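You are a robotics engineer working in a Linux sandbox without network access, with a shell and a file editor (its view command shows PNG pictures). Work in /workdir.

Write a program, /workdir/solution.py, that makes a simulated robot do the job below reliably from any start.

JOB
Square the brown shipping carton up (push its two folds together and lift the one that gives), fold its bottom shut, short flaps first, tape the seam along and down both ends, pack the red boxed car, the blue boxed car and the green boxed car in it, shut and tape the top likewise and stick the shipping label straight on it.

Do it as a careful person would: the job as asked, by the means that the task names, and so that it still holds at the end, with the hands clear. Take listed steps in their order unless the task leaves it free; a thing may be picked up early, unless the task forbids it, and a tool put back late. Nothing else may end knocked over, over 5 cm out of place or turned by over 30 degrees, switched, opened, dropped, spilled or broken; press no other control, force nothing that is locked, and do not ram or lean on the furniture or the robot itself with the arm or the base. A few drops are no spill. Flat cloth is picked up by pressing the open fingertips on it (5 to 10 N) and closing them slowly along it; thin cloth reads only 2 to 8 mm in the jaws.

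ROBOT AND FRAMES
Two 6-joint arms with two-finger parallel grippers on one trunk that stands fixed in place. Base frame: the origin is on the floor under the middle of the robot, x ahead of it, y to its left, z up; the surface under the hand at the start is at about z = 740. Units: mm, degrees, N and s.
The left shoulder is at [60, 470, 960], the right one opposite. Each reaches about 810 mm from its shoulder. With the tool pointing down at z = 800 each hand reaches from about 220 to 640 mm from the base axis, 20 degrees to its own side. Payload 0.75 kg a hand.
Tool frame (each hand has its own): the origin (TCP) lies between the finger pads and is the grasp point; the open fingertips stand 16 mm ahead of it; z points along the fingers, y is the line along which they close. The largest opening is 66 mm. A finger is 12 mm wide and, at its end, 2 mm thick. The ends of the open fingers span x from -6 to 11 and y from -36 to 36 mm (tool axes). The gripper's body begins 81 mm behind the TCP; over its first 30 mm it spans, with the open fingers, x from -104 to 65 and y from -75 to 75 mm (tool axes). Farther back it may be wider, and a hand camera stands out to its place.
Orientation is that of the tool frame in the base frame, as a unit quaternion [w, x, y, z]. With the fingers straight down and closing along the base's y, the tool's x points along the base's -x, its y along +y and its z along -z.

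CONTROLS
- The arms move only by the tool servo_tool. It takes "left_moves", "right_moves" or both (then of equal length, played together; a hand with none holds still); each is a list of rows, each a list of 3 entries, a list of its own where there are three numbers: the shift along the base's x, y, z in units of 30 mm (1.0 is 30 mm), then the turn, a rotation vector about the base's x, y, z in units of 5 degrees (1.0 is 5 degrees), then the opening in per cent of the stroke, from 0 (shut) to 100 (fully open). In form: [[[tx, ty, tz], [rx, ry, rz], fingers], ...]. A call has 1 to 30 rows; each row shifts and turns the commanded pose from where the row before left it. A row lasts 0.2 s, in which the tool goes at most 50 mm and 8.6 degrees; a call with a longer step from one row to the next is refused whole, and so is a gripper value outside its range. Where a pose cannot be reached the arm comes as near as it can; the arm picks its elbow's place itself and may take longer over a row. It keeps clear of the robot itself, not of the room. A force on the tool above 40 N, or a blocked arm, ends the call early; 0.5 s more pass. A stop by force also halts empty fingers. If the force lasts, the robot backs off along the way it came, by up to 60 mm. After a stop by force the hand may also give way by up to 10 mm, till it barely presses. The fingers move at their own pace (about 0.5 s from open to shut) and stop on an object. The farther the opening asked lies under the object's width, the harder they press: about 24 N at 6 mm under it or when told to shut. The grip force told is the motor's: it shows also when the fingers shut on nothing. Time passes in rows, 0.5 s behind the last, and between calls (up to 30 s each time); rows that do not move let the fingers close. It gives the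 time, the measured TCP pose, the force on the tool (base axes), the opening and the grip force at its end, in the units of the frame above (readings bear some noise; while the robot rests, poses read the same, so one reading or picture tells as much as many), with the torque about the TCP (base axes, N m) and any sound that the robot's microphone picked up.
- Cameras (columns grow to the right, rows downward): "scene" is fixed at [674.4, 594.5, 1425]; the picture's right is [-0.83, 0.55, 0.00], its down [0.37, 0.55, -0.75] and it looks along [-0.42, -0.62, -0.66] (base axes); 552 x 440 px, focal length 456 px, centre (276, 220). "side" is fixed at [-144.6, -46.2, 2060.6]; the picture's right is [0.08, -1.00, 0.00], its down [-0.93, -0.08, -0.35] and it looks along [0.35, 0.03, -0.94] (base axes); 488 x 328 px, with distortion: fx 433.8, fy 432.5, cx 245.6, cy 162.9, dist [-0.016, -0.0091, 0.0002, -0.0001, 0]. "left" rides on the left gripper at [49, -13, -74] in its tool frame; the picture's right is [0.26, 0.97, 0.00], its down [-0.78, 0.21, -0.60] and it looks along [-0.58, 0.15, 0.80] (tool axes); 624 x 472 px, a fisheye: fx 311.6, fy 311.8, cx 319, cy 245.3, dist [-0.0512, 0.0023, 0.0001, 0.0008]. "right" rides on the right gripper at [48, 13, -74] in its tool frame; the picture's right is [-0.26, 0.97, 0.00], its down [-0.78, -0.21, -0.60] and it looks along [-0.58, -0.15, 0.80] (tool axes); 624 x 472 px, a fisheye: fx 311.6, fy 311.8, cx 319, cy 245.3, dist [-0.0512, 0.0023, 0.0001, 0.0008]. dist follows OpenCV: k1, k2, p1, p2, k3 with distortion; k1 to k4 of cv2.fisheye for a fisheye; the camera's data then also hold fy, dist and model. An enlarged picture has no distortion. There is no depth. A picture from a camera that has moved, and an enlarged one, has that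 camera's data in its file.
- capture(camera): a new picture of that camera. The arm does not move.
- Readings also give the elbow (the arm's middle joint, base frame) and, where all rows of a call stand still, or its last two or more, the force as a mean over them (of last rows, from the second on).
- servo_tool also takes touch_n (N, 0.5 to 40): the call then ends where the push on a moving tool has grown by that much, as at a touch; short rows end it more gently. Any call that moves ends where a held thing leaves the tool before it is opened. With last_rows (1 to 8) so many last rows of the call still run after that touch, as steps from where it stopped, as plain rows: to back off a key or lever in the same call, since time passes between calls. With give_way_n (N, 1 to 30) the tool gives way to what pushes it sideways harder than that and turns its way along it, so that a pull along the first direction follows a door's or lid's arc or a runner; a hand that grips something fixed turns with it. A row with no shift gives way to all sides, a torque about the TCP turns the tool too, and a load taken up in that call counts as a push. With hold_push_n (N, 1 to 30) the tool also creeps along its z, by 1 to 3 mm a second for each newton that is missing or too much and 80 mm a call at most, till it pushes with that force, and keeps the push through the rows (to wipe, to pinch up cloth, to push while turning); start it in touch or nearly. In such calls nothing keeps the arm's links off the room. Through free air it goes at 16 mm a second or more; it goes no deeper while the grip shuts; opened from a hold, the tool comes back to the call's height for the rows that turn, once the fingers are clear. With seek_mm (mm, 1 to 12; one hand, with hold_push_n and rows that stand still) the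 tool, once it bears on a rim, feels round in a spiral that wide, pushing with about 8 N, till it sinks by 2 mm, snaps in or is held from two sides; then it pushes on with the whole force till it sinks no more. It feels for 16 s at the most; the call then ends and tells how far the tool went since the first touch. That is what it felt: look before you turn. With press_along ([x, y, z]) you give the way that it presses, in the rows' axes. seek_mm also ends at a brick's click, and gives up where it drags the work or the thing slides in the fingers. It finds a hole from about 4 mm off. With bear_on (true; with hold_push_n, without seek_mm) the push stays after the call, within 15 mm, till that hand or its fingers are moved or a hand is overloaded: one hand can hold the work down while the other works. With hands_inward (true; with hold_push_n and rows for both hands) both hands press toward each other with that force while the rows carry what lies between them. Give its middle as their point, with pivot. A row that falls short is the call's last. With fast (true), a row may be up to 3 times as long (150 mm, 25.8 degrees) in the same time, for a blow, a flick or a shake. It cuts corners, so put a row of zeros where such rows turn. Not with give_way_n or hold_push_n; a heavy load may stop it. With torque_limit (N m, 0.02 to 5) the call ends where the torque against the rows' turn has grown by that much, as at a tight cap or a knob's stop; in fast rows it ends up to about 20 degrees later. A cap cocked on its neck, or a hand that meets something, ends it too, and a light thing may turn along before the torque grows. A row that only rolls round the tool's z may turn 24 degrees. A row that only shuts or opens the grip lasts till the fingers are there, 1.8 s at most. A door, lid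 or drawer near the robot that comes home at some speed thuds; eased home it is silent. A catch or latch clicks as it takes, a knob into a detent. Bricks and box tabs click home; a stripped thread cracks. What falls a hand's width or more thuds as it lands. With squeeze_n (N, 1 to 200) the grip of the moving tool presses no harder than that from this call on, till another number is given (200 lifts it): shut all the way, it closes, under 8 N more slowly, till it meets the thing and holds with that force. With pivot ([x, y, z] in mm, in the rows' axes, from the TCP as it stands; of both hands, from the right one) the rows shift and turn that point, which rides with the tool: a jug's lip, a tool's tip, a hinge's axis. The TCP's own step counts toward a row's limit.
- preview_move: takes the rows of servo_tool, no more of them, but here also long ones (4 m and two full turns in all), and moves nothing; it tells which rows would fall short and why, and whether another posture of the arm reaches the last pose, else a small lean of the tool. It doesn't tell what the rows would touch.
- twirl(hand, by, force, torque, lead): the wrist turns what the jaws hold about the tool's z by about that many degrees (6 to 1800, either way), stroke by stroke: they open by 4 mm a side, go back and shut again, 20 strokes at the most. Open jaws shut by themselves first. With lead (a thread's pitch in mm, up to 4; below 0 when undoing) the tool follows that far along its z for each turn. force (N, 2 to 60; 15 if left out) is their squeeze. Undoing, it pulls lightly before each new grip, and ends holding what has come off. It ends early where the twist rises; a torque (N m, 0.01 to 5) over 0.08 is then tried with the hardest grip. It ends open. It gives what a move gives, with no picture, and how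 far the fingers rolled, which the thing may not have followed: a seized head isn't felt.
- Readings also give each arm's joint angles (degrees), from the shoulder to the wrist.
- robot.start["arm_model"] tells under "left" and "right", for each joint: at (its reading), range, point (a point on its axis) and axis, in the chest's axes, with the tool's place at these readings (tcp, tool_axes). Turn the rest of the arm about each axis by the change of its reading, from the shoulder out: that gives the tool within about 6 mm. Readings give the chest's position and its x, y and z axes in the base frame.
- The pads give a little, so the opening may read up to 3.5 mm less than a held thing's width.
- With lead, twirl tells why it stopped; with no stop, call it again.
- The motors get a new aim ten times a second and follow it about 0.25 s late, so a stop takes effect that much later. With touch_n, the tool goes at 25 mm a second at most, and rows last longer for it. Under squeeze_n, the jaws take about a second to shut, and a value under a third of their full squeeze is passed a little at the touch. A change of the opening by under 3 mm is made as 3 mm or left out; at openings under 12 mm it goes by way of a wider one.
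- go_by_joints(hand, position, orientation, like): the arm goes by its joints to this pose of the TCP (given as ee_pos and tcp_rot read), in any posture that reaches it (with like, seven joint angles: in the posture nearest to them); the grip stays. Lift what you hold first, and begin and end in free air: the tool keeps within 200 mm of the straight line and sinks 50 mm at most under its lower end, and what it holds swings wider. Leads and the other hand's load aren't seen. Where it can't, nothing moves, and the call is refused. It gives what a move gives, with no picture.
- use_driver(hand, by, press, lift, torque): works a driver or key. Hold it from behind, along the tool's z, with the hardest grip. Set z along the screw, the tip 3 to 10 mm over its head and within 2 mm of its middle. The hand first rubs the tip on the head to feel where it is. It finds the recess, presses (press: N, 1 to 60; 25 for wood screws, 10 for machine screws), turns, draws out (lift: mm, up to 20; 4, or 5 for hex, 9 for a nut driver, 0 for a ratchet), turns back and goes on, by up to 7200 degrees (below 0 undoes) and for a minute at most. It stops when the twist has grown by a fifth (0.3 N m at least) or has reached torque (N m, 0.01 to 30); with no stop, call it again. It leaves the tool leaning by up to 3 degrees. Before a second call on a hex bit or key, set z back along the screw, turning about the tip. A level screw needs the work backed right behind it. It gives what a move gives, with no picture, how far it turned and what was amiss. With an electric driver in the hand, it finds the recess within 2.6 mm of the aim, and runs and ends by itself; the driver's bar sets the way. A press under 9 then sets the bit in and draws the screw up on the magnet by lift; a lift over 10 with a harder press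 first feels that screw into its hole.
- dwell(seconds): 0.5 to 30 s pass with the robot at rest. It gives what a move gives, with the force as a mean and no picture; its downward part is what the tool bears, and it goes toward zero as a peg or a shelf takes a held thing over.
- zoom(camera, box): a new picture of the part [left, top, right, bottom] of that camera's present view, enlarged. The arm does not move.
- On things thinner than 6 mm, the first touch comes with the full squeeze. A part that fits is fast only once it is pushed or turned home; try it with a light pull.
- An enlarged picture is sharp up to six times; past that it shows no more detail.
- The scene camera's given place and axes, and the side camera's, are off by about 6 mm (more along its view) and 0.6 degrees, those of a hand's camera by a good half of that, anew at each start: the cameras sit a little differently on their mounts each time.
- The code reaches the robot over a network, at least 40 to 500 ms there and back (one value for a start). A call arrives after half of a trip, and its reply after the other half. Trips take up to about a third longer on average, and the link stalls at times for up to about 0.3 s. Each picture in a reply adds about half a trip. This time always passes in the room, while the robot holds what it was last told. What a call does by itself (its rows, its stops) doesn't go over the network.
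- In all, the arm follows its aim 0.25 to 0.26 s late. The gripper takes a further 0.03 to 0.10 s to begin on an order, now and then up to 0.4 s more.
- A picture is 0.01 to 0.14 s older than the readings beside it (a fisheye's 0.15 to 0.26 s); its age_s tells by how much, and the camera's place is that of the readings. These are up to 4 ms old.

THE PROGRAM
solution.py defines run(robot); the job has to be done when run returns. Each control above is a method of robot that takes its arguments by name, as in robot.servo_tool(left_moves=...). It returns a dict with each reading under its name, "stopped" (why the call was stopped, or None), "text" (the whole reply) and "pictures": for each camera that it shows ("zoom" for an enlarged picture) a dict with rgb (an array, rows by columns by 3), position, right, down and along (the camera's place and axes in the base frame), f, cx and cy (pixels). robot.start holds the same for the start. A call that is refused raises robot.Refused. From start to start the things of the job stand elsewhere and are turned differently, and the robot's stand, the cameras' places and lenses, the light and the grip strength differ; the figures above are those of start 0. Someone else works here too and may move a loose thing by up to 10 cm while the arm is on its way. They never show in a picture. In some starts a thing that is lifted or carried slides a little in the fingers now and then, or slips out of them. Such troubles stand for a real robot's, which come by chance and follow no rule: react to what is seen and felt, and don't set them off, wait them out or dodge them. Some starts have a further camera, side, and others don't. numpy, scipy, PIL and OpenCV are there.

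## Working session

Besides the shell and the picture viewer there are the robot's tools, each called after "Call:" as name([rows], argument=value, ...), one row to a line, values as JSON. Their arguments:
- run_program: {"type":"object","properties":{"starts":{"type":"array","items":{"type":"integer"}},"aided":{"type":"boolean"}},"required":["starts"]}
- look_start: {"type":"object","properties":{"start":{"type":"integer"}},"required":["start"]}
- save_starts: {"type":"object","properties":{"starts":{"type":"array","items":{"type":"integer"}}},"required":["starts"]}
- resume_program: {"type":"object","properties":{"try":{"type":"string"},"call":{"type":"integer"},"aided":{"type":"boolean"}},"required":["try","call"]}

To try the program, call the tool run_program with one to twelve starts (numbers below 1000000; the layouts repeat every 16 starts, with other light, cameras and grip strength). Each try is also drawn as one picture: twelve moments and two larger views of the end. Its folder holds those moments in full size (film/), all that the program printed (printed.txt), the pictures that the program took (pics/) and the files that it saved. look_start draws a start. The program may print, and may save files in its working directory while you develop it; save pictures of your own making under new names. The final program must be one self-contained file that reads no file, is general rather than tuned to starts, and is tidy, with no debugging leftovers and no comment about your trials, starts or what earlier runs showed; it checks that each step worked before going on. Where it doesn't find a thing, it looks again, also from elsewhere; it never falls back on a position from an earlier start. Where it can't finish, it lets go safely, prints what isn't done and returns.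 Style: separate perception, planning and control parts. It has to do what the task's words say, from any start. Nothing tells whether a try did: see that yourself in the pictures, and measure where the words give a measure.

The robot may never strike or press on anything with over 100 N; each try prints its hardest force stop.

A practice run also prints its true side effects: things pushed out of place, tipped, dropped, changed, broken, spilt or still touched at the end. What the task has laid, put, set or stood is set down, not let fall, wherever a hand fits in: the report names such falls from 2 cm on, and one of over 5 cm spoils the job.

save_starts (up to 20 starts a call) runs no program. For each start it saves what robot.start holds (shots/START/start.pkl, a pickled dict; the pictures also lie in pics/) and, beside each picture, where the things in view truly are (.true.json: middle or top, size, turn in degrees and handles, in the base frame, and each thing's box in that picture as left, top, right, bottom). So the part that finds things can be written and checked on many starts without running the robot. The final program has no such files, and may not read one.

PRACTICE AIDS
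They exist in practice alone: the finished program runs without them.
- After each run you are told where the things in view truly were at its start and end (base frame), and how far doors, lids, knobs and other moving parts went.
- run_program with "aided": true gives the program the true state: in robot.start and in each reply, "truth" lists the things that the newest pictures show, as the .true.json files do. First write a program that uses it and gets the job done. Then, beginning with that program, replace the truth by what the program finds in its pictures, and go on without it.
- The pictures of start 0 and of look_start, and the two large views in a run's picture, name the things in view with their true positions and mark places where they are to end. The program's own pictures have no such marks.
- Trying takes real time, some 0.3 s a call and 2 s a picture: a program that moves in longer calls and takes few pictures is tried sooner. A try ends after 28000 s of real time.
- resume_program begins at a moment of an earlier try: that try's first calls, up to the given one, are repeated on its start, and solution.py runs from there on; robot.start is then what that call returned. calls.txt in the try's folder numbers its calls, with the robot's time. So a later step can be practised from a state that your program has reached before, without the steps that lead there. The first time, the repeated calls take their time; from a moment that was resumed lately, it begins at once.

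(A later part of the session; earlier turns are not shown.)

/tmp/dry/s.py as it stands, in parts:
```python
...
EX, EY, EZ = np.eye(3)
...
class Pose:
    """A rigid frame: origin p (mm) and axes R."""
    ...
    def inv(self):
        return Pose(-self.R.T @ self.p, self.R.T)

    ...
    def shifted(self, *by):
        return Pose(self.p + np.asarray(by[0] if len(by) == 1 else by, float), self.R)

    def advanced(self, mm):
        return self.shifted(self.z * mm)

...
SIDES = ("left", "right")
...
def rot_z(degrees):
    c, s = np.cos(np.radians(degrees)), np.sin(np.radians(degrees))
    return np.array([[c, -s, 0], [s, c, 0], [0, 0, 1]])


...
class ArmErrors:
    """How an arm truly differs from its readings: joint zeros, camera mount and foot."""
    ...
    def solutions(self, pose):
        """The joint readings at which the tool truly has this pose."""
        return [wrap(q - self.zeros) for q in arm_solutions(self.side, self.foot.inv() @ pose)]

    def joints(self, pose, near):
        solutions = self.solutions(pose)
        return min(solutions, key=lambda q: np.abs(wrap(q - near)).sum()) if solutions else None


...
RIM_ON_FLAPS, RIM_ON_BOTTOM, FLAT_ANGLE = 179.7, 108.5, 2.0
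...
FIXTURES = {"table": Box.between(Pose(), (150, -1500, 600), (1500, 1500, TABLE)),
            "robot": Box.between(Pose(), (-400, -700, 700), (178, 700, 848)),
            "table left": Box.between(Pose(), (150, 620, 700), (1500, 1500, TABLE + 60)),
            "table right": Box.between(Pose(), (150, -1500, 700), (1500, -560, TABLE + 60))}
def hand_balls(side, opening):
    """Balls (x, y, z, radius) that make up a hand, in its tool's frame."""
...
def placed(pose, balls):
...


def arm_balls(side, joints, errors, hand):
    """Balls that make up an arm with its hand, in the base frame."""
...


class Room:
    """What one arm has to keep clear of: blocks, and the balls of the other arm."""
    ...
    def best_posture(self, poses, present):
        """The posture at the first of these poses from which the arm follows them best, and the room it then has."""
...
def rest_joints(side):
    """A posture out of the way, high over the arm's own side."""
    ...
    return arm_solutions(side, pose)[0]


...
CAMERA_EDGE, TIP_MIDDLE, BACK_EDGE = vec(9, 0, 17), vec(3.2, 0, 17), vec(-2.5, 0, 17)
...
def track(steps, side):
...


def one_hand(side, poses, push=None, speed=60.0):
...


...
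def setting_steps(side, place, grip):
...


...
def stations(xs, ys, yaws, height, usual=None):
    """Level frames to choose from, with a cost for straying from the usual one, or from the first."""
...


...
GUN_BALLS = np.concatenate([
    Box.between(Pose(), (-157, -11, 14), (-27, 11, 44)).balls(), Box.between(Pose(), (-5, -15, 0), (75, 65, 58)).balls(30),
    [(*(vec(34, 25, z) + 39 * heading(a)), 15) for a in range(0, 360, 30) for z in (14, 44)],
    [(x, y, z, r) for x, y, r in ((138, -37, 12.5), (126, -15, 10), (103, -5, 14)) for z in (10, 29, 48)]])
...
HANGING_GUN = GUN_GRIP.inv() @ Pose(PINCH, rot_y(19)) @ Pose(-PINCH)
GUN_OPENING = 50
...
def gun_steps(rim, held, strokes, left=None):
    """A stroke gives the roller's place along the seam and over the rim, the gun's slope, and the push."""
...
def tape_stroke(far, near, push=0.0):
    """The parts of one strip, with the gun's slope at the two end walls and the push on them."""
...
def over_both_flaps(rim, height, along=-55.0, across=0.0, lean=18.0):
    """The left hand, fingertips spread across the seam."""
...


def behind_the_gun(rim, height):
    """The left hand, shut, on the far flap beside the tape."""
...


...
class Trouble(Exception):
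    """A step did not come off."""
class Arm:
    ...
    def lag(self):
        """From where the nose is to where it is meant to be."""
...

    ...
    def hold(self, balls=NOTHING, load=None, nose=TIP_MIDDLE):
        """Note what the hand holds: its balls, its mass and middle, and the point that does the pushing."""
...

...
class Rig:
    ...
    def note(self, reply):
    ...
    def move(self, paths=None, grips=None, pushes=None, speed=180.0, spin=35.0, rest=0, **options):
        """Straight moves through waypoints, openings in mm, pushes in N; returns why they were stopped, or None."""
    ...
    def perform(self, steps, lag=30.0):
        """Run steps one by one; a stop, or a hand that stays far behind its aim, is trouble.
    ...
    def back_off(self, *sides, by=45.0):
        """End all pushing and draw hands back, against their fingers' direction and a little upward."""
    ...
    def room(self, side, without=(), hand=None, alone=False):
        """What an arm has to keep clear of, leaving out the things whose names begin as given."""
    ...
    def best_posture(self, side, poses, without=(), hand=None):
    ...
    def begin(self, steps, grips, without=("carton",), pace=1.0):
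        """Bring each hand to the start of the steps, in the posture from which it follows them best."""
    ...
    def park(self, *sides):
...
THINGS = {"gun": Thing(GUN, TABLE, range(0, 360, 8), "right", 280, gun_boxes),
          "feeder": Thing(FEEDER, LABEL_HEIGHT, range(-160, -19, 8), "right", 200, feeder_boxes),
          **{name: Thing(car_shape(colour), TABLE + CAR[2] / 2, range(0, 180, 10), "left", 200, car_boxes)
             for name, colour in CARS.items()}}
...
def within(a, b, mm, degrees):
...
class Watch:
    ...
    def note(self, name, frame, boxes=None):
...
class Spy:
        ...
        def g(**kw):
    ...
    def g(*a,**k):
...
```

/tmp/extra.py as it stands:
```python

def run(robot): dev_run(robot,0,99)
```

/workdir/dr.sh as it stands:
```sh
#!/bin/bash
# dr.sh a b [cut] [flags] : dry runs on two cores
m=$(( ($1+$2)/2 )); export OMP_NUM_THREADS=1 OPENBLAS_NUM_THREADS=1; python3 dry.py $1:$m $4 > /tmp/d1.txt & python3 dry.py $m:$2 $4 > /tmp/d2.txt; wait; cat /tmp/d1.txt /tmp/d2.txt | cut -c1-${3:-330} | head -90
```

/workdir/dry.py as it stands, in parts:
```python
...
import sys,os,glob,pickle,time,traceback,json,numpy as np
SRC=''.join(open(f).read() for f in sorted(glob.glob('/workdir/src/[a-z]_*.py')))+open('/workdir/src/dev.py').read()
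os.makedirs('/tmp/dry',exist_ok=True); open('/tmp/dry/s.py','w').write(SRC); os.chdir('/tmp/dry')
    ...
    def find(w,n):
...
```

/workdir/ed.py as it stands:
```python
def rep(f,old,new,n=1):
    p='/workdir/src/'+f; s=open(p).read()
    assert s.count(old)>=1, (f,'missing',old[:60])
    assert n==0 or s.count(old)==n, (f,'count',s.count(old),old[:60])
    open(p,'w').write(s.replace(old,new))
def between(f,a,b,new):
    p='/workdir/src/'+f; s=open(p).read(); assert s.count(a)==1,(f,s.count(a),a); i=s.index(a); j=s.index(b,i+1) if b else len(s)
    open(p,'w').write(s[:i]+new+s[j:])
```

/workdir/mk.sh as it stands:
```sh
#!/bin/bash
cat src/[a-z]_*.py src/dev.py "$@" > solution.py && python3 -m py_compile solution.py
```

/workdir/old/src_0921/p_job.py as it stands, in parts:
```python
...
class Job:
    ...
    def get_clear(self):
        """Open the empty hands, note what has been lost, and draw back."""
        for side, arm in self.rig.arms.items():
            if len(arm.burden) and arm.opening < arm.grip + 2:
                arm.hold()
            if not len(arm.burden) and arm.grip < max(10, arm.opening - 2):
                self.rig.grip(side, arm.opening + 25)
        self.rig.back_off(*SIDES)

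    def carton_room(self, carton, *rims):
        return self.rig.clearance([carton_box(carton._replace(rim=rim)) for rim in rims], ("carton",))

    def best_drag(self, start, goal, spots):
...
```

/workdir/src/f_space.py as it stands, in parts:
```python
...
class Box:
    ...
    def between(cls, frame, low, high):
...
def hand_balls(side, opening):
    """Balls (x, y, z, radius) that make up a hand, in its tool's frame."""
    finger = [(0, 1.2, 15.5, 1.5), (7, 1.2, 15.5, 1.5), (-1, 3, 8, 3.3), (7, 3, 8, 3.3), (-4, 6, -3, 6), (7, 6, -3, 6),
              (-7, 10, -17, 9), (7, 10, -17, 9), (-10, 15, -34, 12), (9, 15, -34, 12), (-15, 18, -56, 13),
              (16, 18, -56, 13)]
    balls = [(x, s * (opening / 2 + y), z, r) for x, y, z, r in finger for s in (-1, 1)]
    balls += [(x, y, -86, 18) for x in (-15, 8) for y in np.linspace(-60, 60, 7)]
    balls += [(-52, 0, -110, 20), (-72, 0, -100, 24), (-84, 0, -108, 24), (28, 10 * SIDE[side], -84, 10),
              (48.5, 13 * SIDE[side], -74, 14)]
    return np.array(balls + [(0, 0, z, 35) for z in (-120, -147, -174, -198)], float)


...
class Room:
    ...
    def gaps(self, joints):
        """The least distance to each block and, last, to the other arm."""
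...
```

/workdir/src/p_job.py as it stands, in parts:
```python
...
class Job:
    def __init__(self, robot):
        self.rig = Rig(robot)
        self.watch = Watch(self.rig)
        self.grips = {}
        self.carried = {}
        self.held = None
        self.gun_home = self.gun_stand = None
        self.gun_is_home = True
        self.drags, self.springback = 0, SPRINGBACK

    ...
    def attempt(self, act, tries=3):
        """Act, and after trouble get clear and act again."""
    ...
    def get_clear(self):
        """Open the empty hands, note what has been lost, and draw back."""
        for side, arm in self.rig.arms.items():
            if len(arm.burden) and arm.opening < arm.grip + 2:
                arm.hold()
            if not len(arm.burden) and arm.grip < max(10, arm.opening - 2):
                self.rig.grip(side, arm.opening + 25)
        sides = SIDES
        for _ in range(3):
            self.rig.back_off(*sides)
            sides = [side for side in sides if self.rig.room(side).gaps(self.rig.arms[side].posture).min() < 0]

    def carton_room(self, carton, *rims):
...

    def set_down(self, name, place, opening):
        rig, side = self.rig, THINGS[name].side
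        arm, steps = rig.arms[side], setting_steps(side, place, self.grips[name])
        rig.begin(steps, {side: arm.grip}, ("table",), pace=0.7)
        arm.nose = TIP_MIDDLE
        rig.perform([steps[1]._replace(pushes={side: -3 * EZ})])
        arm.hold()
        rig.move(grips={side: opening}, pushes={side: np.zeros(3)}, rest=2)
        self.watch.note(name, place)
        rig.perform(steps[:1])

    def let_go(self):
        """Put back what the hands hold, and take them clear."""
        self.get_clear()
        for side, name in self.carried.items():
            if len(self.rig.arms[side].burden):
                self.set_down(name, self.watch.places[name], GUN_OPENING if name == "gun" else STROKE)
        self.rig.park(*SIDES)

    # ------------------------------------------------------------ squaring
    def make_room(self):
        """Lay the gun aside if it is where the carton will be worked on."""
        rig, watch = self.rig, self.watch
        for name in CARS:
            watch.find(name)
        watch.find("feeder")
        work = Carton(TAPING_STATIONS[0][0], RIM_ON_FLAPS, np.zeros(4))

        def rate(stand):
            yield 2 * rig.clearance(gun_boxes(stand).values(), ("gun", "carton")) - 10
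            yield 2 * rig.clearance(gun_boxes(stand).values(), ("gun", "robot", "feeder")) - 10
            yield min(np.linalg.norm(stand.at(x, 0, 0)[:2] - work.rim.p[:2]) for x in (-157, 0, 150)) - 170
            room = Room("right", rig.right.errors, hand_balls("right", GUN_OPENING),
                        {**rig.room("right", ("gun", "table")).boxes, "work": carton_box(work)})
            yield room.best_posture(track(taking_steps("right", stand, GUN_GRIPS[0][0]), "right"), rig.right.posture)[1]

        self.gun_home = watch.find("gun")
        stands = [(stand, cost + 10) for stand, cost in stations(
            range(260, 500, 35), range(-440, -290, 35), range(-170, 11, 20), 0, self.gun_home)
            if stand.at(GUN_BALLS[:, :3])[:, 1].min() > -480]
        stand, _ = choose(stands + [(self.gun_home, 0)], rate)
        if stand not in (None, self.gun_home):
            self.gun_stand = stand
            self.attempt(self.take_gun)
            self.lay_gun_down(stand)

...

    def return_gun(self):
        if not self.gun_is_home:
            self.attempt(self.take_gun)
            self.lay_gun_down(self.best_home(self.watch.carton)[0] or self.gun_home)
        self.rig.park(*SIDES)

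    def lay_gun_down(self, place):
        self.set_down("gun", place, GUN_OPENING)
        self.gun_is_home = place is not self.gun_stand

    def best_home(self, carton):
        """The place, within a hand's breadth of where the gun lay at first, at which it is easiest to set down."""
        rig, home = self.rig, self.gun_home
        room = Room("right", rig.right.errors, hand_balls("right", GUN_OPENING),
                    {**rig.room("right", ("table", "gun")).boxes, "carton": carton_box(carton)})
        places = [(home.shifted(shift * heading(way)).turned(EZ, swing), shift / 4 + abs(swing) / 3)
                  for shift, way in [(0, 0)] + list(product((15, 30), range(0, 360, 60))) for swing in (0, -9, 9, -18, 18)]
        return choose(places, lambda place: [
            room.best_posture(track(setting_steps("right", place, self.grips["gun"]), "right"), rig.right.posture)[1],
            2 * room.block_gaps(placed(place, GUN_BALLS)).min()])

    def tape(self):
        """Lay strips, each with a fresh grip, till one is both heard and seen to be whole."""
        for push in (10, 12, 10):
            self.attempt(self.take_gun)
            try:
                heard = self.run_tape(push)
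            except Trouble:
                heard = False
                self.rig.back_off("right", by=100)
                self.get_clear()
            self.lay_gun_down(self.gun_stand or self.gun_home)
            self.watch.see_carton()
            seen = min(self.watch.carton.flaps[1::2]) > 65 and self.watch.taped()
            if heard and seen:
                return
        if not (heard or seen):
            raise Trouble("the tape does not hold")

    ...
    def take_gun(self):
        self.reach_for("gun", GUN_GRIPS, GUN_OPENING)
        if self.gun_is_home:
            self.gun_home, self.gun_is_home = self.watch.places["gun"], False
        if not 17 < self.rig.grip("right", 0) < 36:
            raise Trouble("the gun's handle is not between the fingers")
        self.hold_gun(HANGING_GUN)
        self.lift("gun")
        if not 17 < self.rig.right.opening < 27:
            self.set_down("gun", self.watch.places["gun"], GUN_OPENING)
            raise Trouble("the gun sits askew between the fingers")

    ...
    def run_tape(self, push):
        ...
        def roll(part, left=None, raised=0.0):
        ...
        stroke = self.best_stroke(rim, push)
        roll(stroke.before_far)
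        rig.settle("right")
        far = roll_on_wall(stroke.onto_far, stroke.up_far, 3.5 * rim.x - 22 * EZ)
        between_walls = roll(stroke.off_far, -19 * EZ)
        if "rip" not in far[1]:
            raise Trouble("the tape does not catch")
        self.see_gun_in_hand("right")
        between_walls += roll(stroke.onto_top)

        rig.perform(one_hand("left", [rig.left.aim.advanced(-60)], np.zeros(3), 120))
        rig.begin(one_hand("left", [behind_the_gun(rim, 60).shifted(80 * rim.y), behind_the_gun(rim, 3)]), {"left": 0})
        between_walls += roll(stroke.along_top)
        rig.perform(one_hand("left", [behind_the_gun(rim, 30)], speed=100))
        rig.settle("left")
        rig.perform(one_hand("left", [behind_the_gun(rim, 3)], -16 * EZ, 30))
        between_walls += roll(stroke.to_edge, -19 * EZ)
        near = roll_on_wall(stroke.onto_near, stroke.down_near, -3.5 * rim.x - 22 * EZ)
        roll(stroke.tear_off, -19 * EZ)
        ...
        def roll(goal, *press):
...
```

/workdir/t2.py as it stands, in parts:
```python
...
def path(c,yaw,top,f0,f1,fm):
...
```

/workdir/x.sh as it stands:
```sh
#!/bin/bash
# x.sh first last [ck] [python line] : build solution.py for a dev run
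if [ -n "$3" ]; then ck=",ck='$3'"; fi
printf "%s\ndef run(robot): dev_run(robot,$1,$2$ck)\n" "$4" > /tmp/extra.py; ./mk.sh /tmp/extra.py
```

```bash
cd /workdir && cat > /tmp/e.py <<'EOF'
import sys; sys.path.insert(0,'/workdir')
from ed import *
rep('p_job.py','''        sides = SIDES
        for _ in range(3):
            self.rig.back_off(*sides)
            sides = [side for side in sides if self.rig.room(side).gaps(self.rig.arms[side].posture).min() < 0]
''','''        self.rig.back_off(*SIDES)
        for side, arm in 2 * list(self.rig.arms.items()):
            if self.rig.room(side).gaps(arm.posture).min() < 0:
                self.rig.back_off(side)
''')
rep('f_space.py','''(-72, 0, -100, 24), (-84, 0, -108, 24), (28''','''(-72, 0, -100, 24), (-84, 0, -108, 24), (-91, 0, -124, 24),
              (28''')
rep('f_space.py','''-84, 10),
              (48.5''','''-84, 10), (48.5''')
between('p_job.py','    def set_down(self, name, place, opening):','    def let_go(self):','''    def set_down(self, name, place, opening):
        """Lower a held thing onto the table; where the robot's body bars the way, a little farther out."""
        rig, side = self.rig, THINGS[name].side
        arm = rig.arms[side]
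        rig.begin(setting_steps(side, place, self.grips[name]), {side: arm.grip}, ("table",), pace=0.7)
        arm.nose = TIP_MIDDLE
        for place in (place.shifted(outward, 0, 0) for outward in (0, 8, 16)):
            steps = setting_steps(side, place, self.grips[name])
            rig.perform([steps[1]._replace(pushes={side: -3 * EZ})], lag=80)
            if arm.lag()[2] > -10:
                break
        else:
            raise Trouble(f"the {name} does not come down on the table")
        arm.hold()
        rig.move(grips={side: opening}, pushes={side: np.zeros(3)}, rest=2)
        self.watch.note(name, place)
        rig.perform(steps[:1])

''')
between('p_job.py','    def return_gun(self):','    def best_home(','''    def return_gun(self):
        if self.gun_stand:
            self.gun_stand = None
            self.attempt(self.take_gun)
            self.lay_gun_down()
        self.rig.park(*SIDES)

    def lay_gun_down(self):
        """Lay the gun on its stand if it has one, else where it belongs."""
        self.set_down("gun", self.gun_stand or self.best_home(self.watch.carton)[0] or self.gun_home, GUN_OPENING)
        self.gun_left_at = None if self.gun_stand else self.watch.places["gun"]

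''')
rep('p_job.py','self.lay_gun_down(self.gun_stand or self.gun_home)','self.lay_gun_down()')
rep('p_job.py','self.lay_gun_down(stand)','self.lay_gun_down()')
rep('p_job.py','''        self.gun_home = self.gun_stand = None
        self.gun_is_home = True
''','''        self.gun_home = self.gun_stand = self.gun_left_at = None
''')
rep('p_job.py','self.gun_home = watch.find("gun")','self.gun_home = self.gun_left_at = watch.find("gun")')
rep('p_job.py','''        if self.gun_is_home:
            self.gun_home, self.gun_is_home = self.watch.places["gun"], False
''','''        if self.gun_left_at and not within(self.watch.places["gun"], self.gun_left_at, 25, 15):
            self.gun_home = self.watch.places["gun"]
        self.gun_left_at = None
''')
rep('p_job.py','            if not self.gun_is_home:\n','            if self.gun_stand:\n')
EOF
python3 /tmp/e.py; grep -n "gun_is_home\|gun_left_at" src/*.py dry.py; cat dry.py | head -70
```

```text
src/p_job.py:25:        self.gun_home = self.gun_stand = self.gun_left_at = None
src/p_job.py:187:        self.gun_home = self.gun_left_at = watch.find("gun")
src/p_job.py:433:        self.gun_left_at = None if self.gun_stand else self.watch.places["gun"]
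src/p_job.py:470:        if self.gun_left_at and not within(self.watch.places["gun"], self.gun_left_at, 25, 15):
src/p_job.py:472:        self.gun_left_at = None
"""kinematic dry run of the job in stored layouts: python3 dry.py 0 1 2 [-v]"""
import sys,os,glob,pickle,time,traceback,json,numpy as np
SRC=''.join(open(f).read() for f in sorted(glob.glob('/workdir/src/[a-z]_*.py')))+open('/workdir/src/dev.py').read()
os.makedirs('/tmp/dry',exist_ok=True); open('/tmp/dry/s.py','w').write(SRC); os.chdir('/tmp/dry')
LAY=pickle.load(open('/workdir/layouts.pkl','rb')); V='-v' in sys.argv
def one(s):
    G={}; exec(compile(SRC,'/tmp/dry/s.py','exec'),G); globals().update({k:G[k] for k in('Pose','rot_z','vec','iv','Watch','Rig','SIDES')}); G['DRY']=True; out=[]
    G['log']=lambda *a: out.append(' '.join(map(str,a)))
    L={k:Pose(v[:3],rot_z(v[3])) for k,v in LAY[s%16].items()}
    if s>=16:
        rng=np.random.default_rng(s)
        for k in L:
            if k!='leaflet' and rng.random()<.35:
                for _ in range(50):
                    P=L[k].shifted(G['heading'](rng.uniform(0,360))*rng.uniform(30,100)); bx=lambda n,f:[G['carton_box'](G['lying_tube'](f,2))] if n=='flat' else list((G['leaflet_boxes'] if n=='leaflet' else G['THINGS'][n].boxes)(f).values())
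                    room=G['Room']('left',None,None,{f'{n}{i}':b for n in L if n!=k for i,b in enumerate(bx(n,L[n]))}); B=np.concatenate([b.balls() for b in bx(k,P)])
                    if room.block_gaps(B).min()>15 and B[:,0].min()>190 and abs(B[:,1]).max()<520: out.append(f'  moved {k} {iv(P.p)}'); L[k]=P; break
    class Mock:
        class Refused(Exception): pass
        def __init__(m): m.t=0; m.q={k:G['rest_joints'](k) for k in SIDES}; m.o={k:66 for k in SIDES}; m.warn={}; m.start=m.reply(); m.start['pictures']={}
        def reply(m):
            r={'stopped':None,'text':'heard: rip','clock':round(m.t)}
            for k,q in m.q.items():
                T=G['arm_chain'](k,q)[2]; r.update({k+'_ee_pos':T.p,k+'_tcp_rot':G['to_quat'](T.R),k+'_joint angles':np.insert(q,2,0),k+'_ft_force':[0,0,0],k+'_opening':m.o[k]})
            return r
        def servo_tool(m,**kw):
            m.t+=.8+.2*len(kw.get('left_moves',kw.get('right_moves'))); rig=G['J'].rig; fr=[f.name for f in traceback.extract_stack()]
            for k,a in rig.arms.items():
                if k+'_moves' not in kw: continue
                q=m.q[k]=a.posture; m.o[k]=max(a.grip,50 if ('take_car' in fr or a.load) and k=='left' else 22 if k=='right' and('take_gun' in fr or a.load) else 2)
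                room=rig.room(k,('carton','table')); g=room.gaps(q); nm=(room.names+['arm'])[g.argmin()]
                who=[f for f in fr if f in dir(G['Job']) or f in('fold','roll','slide')][-1]
                if g.min()<3 and not('reach_for' in fr or 'take_gun' in fr or 'stick_label' in fr and 'feeder' in nm or 'take_car' in fr or 'set_down' in fr and nm.startswith(('gun','red','blue','green'))) and (k,nm,who) not in m.warn: m.warn[k,nm,who]=1; out.append(f'  WARN {who} {k} {nm} {g.min():.0f}')
            return m.reply()
        def dwell(m,seconds): m.t+=seconds; return m.reply()
        def go_by_joints(m,hand,like,**k):
            m.t+=3; m.q[hand]=np.delete(like,2)
            if len(G['J'].rig.arms[hand].burden): out.append(f'  WARN swing while holding {hand}')
            return m.reply()
    def survey(w):
        w.know(G['lying_tube'](L['flat'],2)); w.note('leaflet',L['leaflet'],G['leaflet_boxes'])
        for n in G['THINGS']: w.note(n,L[n])
    def find(w,n):
        L[n]=w.places[n]
        if not w.look_from(G['THINGS'][n].side,L[n].p,G['THINGS'][n].distance,62): out.append('  WARN no view of '+n)
        w.note(n,L[n]); return L[n]
    Watch.survey=survey; Watch.find=find; Watch.stayed=Watch.carton_stayed=lambda *a:True; G['mean_vote']=lambda v,*a:(v or out.append('  WARN no view '+a[0])) and 1 or 0; Watch.in_hand=lambda w,s,sh,held,*a:held
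    Rig.look=lambda rig,c:type('V',(),dict(pose=rig.arms[c].pose@G['hand_camera'](c)))
    G['fit_tube']=G['fit_carton']=lambda views,e:(e,1 if len(views)>1 else 0); G['best_shift']=G['sighted_flat']=lambda v,e:e; G['fit_on_table']=lambda v,s,f,*a:G['Fit'](f,0,1)
    G['agreement']=lambda *a:1
    m=Mock(); t0=time.time()
    try: G['dev_run'](m,0,int(os.environ.get('LAST',99)))
    except Exception: out.append(''.join(traceback.format_exc().splitlines(True)[-9:]))
    out=[l for i,l in enumerate(out) if (V or l not in out[:i]) and not l.startswith('    !')]; tr=[i for i,l in enumerate(out) if 'TROUBLE' in l]; out=out if V or not tr else out[:tr[0]+1]+out[-1:]
    if V: print('\n'.join(out))
    else: print(s,f'{m.t:.0f}s cpu{time.time()-t0:.0f}',' '.join(l.split(None,2)[2].replace(' ',':') for l in out if l.startswith('  chose') and '-c' in sys.argv),*['\n   '+l.strip() for l in out if not l.startswith(('  chose','STAGE','   grip','END','    !'))],flush=True)
for a in sys.argv[1:]:
    if a[0]!='-':
        for s in (range(*map(int,a.split(':'))) if ':' in a else [int(a)]): one(s)
```

```bash
cd /workdir && ./x.sh 0 99 "" && (timeout 1500 ./dr.sh 0 16 200 > /tmp/dry_all.txt 2>&1; echo done >> /tmp/dry_all.txt)
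```

```text
Still running in the background as job /tmp/bash_jobs.1000/e6556b156972 (pid 17399).
```

```bash
cd /workdir && sleep 100; cat /tmp/d1.txt /tmp/d2.txt | cut -c1-170 | head -90
```

```text
0 1347s cpu144  
   rated make_room (295,-335,740)-70 32 24 1 4 
   tight set_down right 4 2 feeder label step0.5 (58,20,123,-30,63,-32) 
   rated drag_flat_carton (407,40,749)-98 -1 3 4 3 5 
   rated best_drag [[105. -40.   0.] 10] 29 5 
   tight drag_flat_carton right 5 6 joint step9.0 (54,35,89,2,47,172) 
   rated drag_flat_carton (407,40,749)-98 4 5 2 
   tight push_folds left 5 5 blue car box step2.0 (27,33,106,25,38,89) 
   tight push_folds right 5 5 feeder label step2.0 (42,32,109,22,29,122) 
   rated push_folds (417,112,740)-98 4 5 3 
   rated best_raising [(380,45,920)-92 left 35 10] 3 3 
   tight stand_up left 3 4 elbow step10.0 (46,46,24,7,102,-44) 
   WARN run_tape left arm 3 
   rated best_grip G(33,-2,19)(5,2,-9) -7 
   rated best_grip G(3,-3,19)(0,3,-10) 0 
   tight reach_for left 0 -1 robot step1.2 (48,15,127,12,49,124) 
   rated place_shut_carton (365,-55,848)-30 13 7 5 
   rated best_labelling [6 1] 5 6
1 1379s cpu169  
   WARN run_tape left arm 3
2 1356s cpu179  
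   WARN run_tape left arm 3
3 1280s cpu101  
   WARN run_tape left arm 3
4 1319s cpu153  
   WARN run_tape left arm 3
5 1323s cpu180  
   rated drag_flat_carton (451,-80,749)-98 2 -0 14 20 20 
   rated drag_flat_carton (451,-80,749)-98 0 14 20 
   rated push_folds (461,-8,740)-98 1 15 20 
   WARN push_folds left blue car box 1 
   WARN run_tape left arm 3
6 1382s cpu163  
   WARN run_tape left arm 3
8 1375s cpu192  
   rated drag_flat_carton (451,10,749)-106 11 3 28 17 20 
   rated drag_flat_carton (451,10,749)-106 3 30 17 
   rated push_folds (471,80,740)-106 4 30 17 
   WARN run_tape left arm 3
9 1346s cpu231  
   WARN run_tape left arm 3
10 1403s cpu164  
   WARN run_tape left arm 3 
   rated best_grip G(-33,0,19)(-5,0,-9) -inf 
   rated best_grip G(33,0,19)(5,0,-9) -inf
11 1379s cpu147  
   WARN run_tape left arm 3 
   rated best_grip G(-33,0,19)(-5,0,-9) -inf 
   rated best_grip G(33,0,19)(5,0,-9) -inf
12 1274s cpu157  
   rated make_room (292,-388,740)-66 78 -2 56 -4 
   WARN run_tape left arm 3 
   rated best_grip G(-33,0,19)(-5,0,-9) 1
13 1372s cpu206  
   rated drag_flat_carton (429,100,749)-106 10 12 19 2 20 
   rated drag_flat_carton (429,100,749)-106 13 20 2 
   rated push_folds (449,170,740)-106 13 20 3 
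   rated best_raising [(380,45,920)-92 left 35 10] 29 2 
   tight stand_up left 2 4 elbow step10.0 (46,46,24,7,102,-44) 
   WARN stand_up left arm -2 
   WARN run_tape left arm 3
```

```bash
cd /workdir && cat > r8.py <<'EOF'
from t6 import *
import itertools
E={s:ArmErrors(s) for s in SIDES}
def q(side,pose,near): return E[side].joints(pose,near)
def gap(L,R,lg,show=False):
    a=arm_balls('left',L,E['left'],hand_balls('left',lg)); b=arm_balls('right',R,E['right'],np.concatenate([hand_balls('right',22),placed(HANGING_GUN,GUN_BALLS)]))
    D=cdist(a[:,:3],b[:,:3])-a[:,3:]-b[:,3]; i,j=np.unravel_index(D.argmin(),D.shape); return f'{D.min():.0f}'+(f'({i},{j})' if D.min()<12 else '')
for z in (RIM_ON_FLAPS,RIM_ON_BOTTOM):
  rim=Pose((355,-55,740+z),rot_z(-30))
  for sl in ((115,27),(100,37)):
    S=tape_stroke(*sl,10); o=[]
    for name,part in S._asdict().items():
        first=name in('before_far','onto_far','up_far','off_far','onto_top')
        Lp,lg=(over_both_flaps(rim,3),54) if first else (behind_the_gun(rim,60).shifted(80*rim.y),0) if name=='along_top' else (behind_the_gun(rim,3),0)
        L=Room('left',E['left'],hand_balls('left',lg),FIXTURES).best_posture([Lp],rest_joints('left'))[0]
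        P=track(gun_steps(rim,HANGING_GUN,part),'right'); R=rest_joints('right'); g=[]
        for p in P:
            R=[x for x in E['right'].solutions(p) if x[4]>0][0]; g.append(gap(L,R,lg))
        o.append(name+' '+','.join(g))
    print(z,sl,' | '.join(o))
print(len(hand_balls('left',0)))
EOF
python3 r8.py
```

```text
179.7 (115, 27) before_far 175,174 | onto_far 163,160 | up_far 158,156 | off_far 155,150 | onto_top 120,102,75,67,18,18 | along_top 58,76 | to_edge 26,36,54,73,78 | onto_near 71,72 | down_near 72,75 | tear_off 70,71,61,74
179.7 (100, 37) before_far 132,129 | onto_far 118,120 | up_far 123,130 | off_far 133,106 | onto_top 120,102,75,67,18,18 | along_top 58,76 | to_edge 26,36,54,59,62 | onto_near 56,57 | down_near 55,57 | tear_off 54,71,61,74
108.5 (115, 27) before_far 175,174 | onto_far 163,160 | up_far 158,156 | off_far 155,150 | onto_top 120,102,75,67,18,18 | along_top 58,76 | to_edge 26,36,54,73,78 | onto_near 71,72 | down_near 72,75 | tear_off 70,71,61,75
108.5 (100, 37) before_far 132,129 | onto_far 118,120 | up_far 123,130 | off_far 133,106 | onto_top 120,102,75,67,18,18 | along_top 58,76 | to_edge 26,36,54,59,62 | onto_near 56,57 | down_near 55,57 | tear_off 54,71,61,75
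48
```

```bash
cd /workdir && cat >> r8.py <<'EOF'
print('transitions')
rim=Pose((365,-55,848),rot_z(-30)); S=tape_stroke(115,27,10)
def Rq(st): return [x for x in E['right'].solutions(track(gun_steps(rim,HANGING_GUN,[st]),'right')[0]) if x[4]>0][0]
def Lq(p): return Room('left',E['left'],hand_balls('left',0),FIXTURES).best_posture([p],rest_joints('left'))[0]
a=over_both_flaps(rim,3)
print([gap(Lq(p),Rq(S.onto_top[-1]),54) for p in between(a,a.advanced(-60),5)])
b0,b1,b2=behind_the_gun(rim,60).shifted(80*rim.y),behind_the_gun(rim,30),behind_the_gun(rim,3)
print([gap(Lq(b0),Rq(s),0) for s in S.onto_top[-1:]+S.along_top])
print([gap(Lq(p),Rq(S.along_top[-1]),0) for p in between(b0,b1,5)+between(b1,b2,3)])
print([gap(Lq(p),Rq(S.tear_off[-1]),0) for p in between(b2,b2.advanced(-60),5)])
EOF
python3 r8.py | tail -4; tail -3 /tmp/d1.txt /tmp/d2.txt | cut -c1-150
```

```text
['18', '12', '9(41,15)', '4(41,17)', '3(41,17)']
['64', '58', '76']
['76', '59', '44', '32', '16', '16', '16', '18']
['74', '67', '61', '57', '56']tail: option used in invalid context -- 3
```

```bash
cd /workdir && cat >> r8.py <<'EOF'
print([gap(Lq(p),Rq(S.onto_top[-1]),54) for p in between(a,a.shifted(50*EZ-40*rim.x),5)], [Room('left',E['left'],hand_balls('left',54),FIXTURES).best_posture([r@rim.inv()@p for p in (a,a.shifted(50*EZ-40*rim.x))],rest_joints('left'))[1].round() for r,c in stations((335,380),(-70,15),(-34,-21),RIM_ON_FLAPS)+stations((335,380),(-70,15),(-34,-21),RIM_ON_BOTTOM)])
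EOF
python3 r8.py | tail -1; sleep 200; cat /tmp/dry_all.txt | grep -v "WARN run_tape left arm 3" | tail -12 | cut -c1-150
```

```text
['18', '18', '19', '21', '22'] [np.float64(29.0), np.float64(29.0), np.float64(29.0), np.float64(29.0), np.float64(29.0), np.float64(29.0), np.float64(29.0), np.float64(29.0), np.float64(29.0), np.float64(29.0), np.float64(29.0), np.float64(29.0), np.float64(29.0), np.float64(29.0), np.float64(29.0), np.float64(29.0)]
   rated drag_flat_carton (429,100,749)-106 10 12 19 2 20 
   rated drag_flat_carton (429,100,749)-106 13 20 2 
   rated push_folds (449,170,740)-106 13 20 3 
   rated best_raising [(380,45,920)-92 left 35 10] 29 2 
   tight stand_up left 2 4 elbow step10.0 (46,46,24,7,102,-44) 
   WARN stand_up left arm -2 
14 1344s cpu130  
   rated make_room (295,-335,740)-70 102 118 1 5 
   tight set_down right 4 5 robot step1.0 (58,29,123,-33,56,-27) 
   tight set_down right 5 5 robot step1.0 (58,29,123,-33,56,-27)
15 1377s cpu143  
done
```

```bash
cd /workdir && cat > /tmp/e.py <<'EOF'
import sys; sys.path.insert(0,'/workdir')
from ed import *
rep('p_job.py','''        between_walls += roll(stroke.onto_top)

        rig.perform(one_hand("left", [rig.left.aim.advanced(-60)], np.zeros(3), 120))''','''        between_walls += roll(stroke.onto_top)

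        rig.perform(one_hand("left", [over_both_flaps(rim, 53, -95)], np.zeros(3), 120))''')
EOF
python3 /tmp/e.py; ./x.sh 0 99 ""
```

```text
(no output)
```

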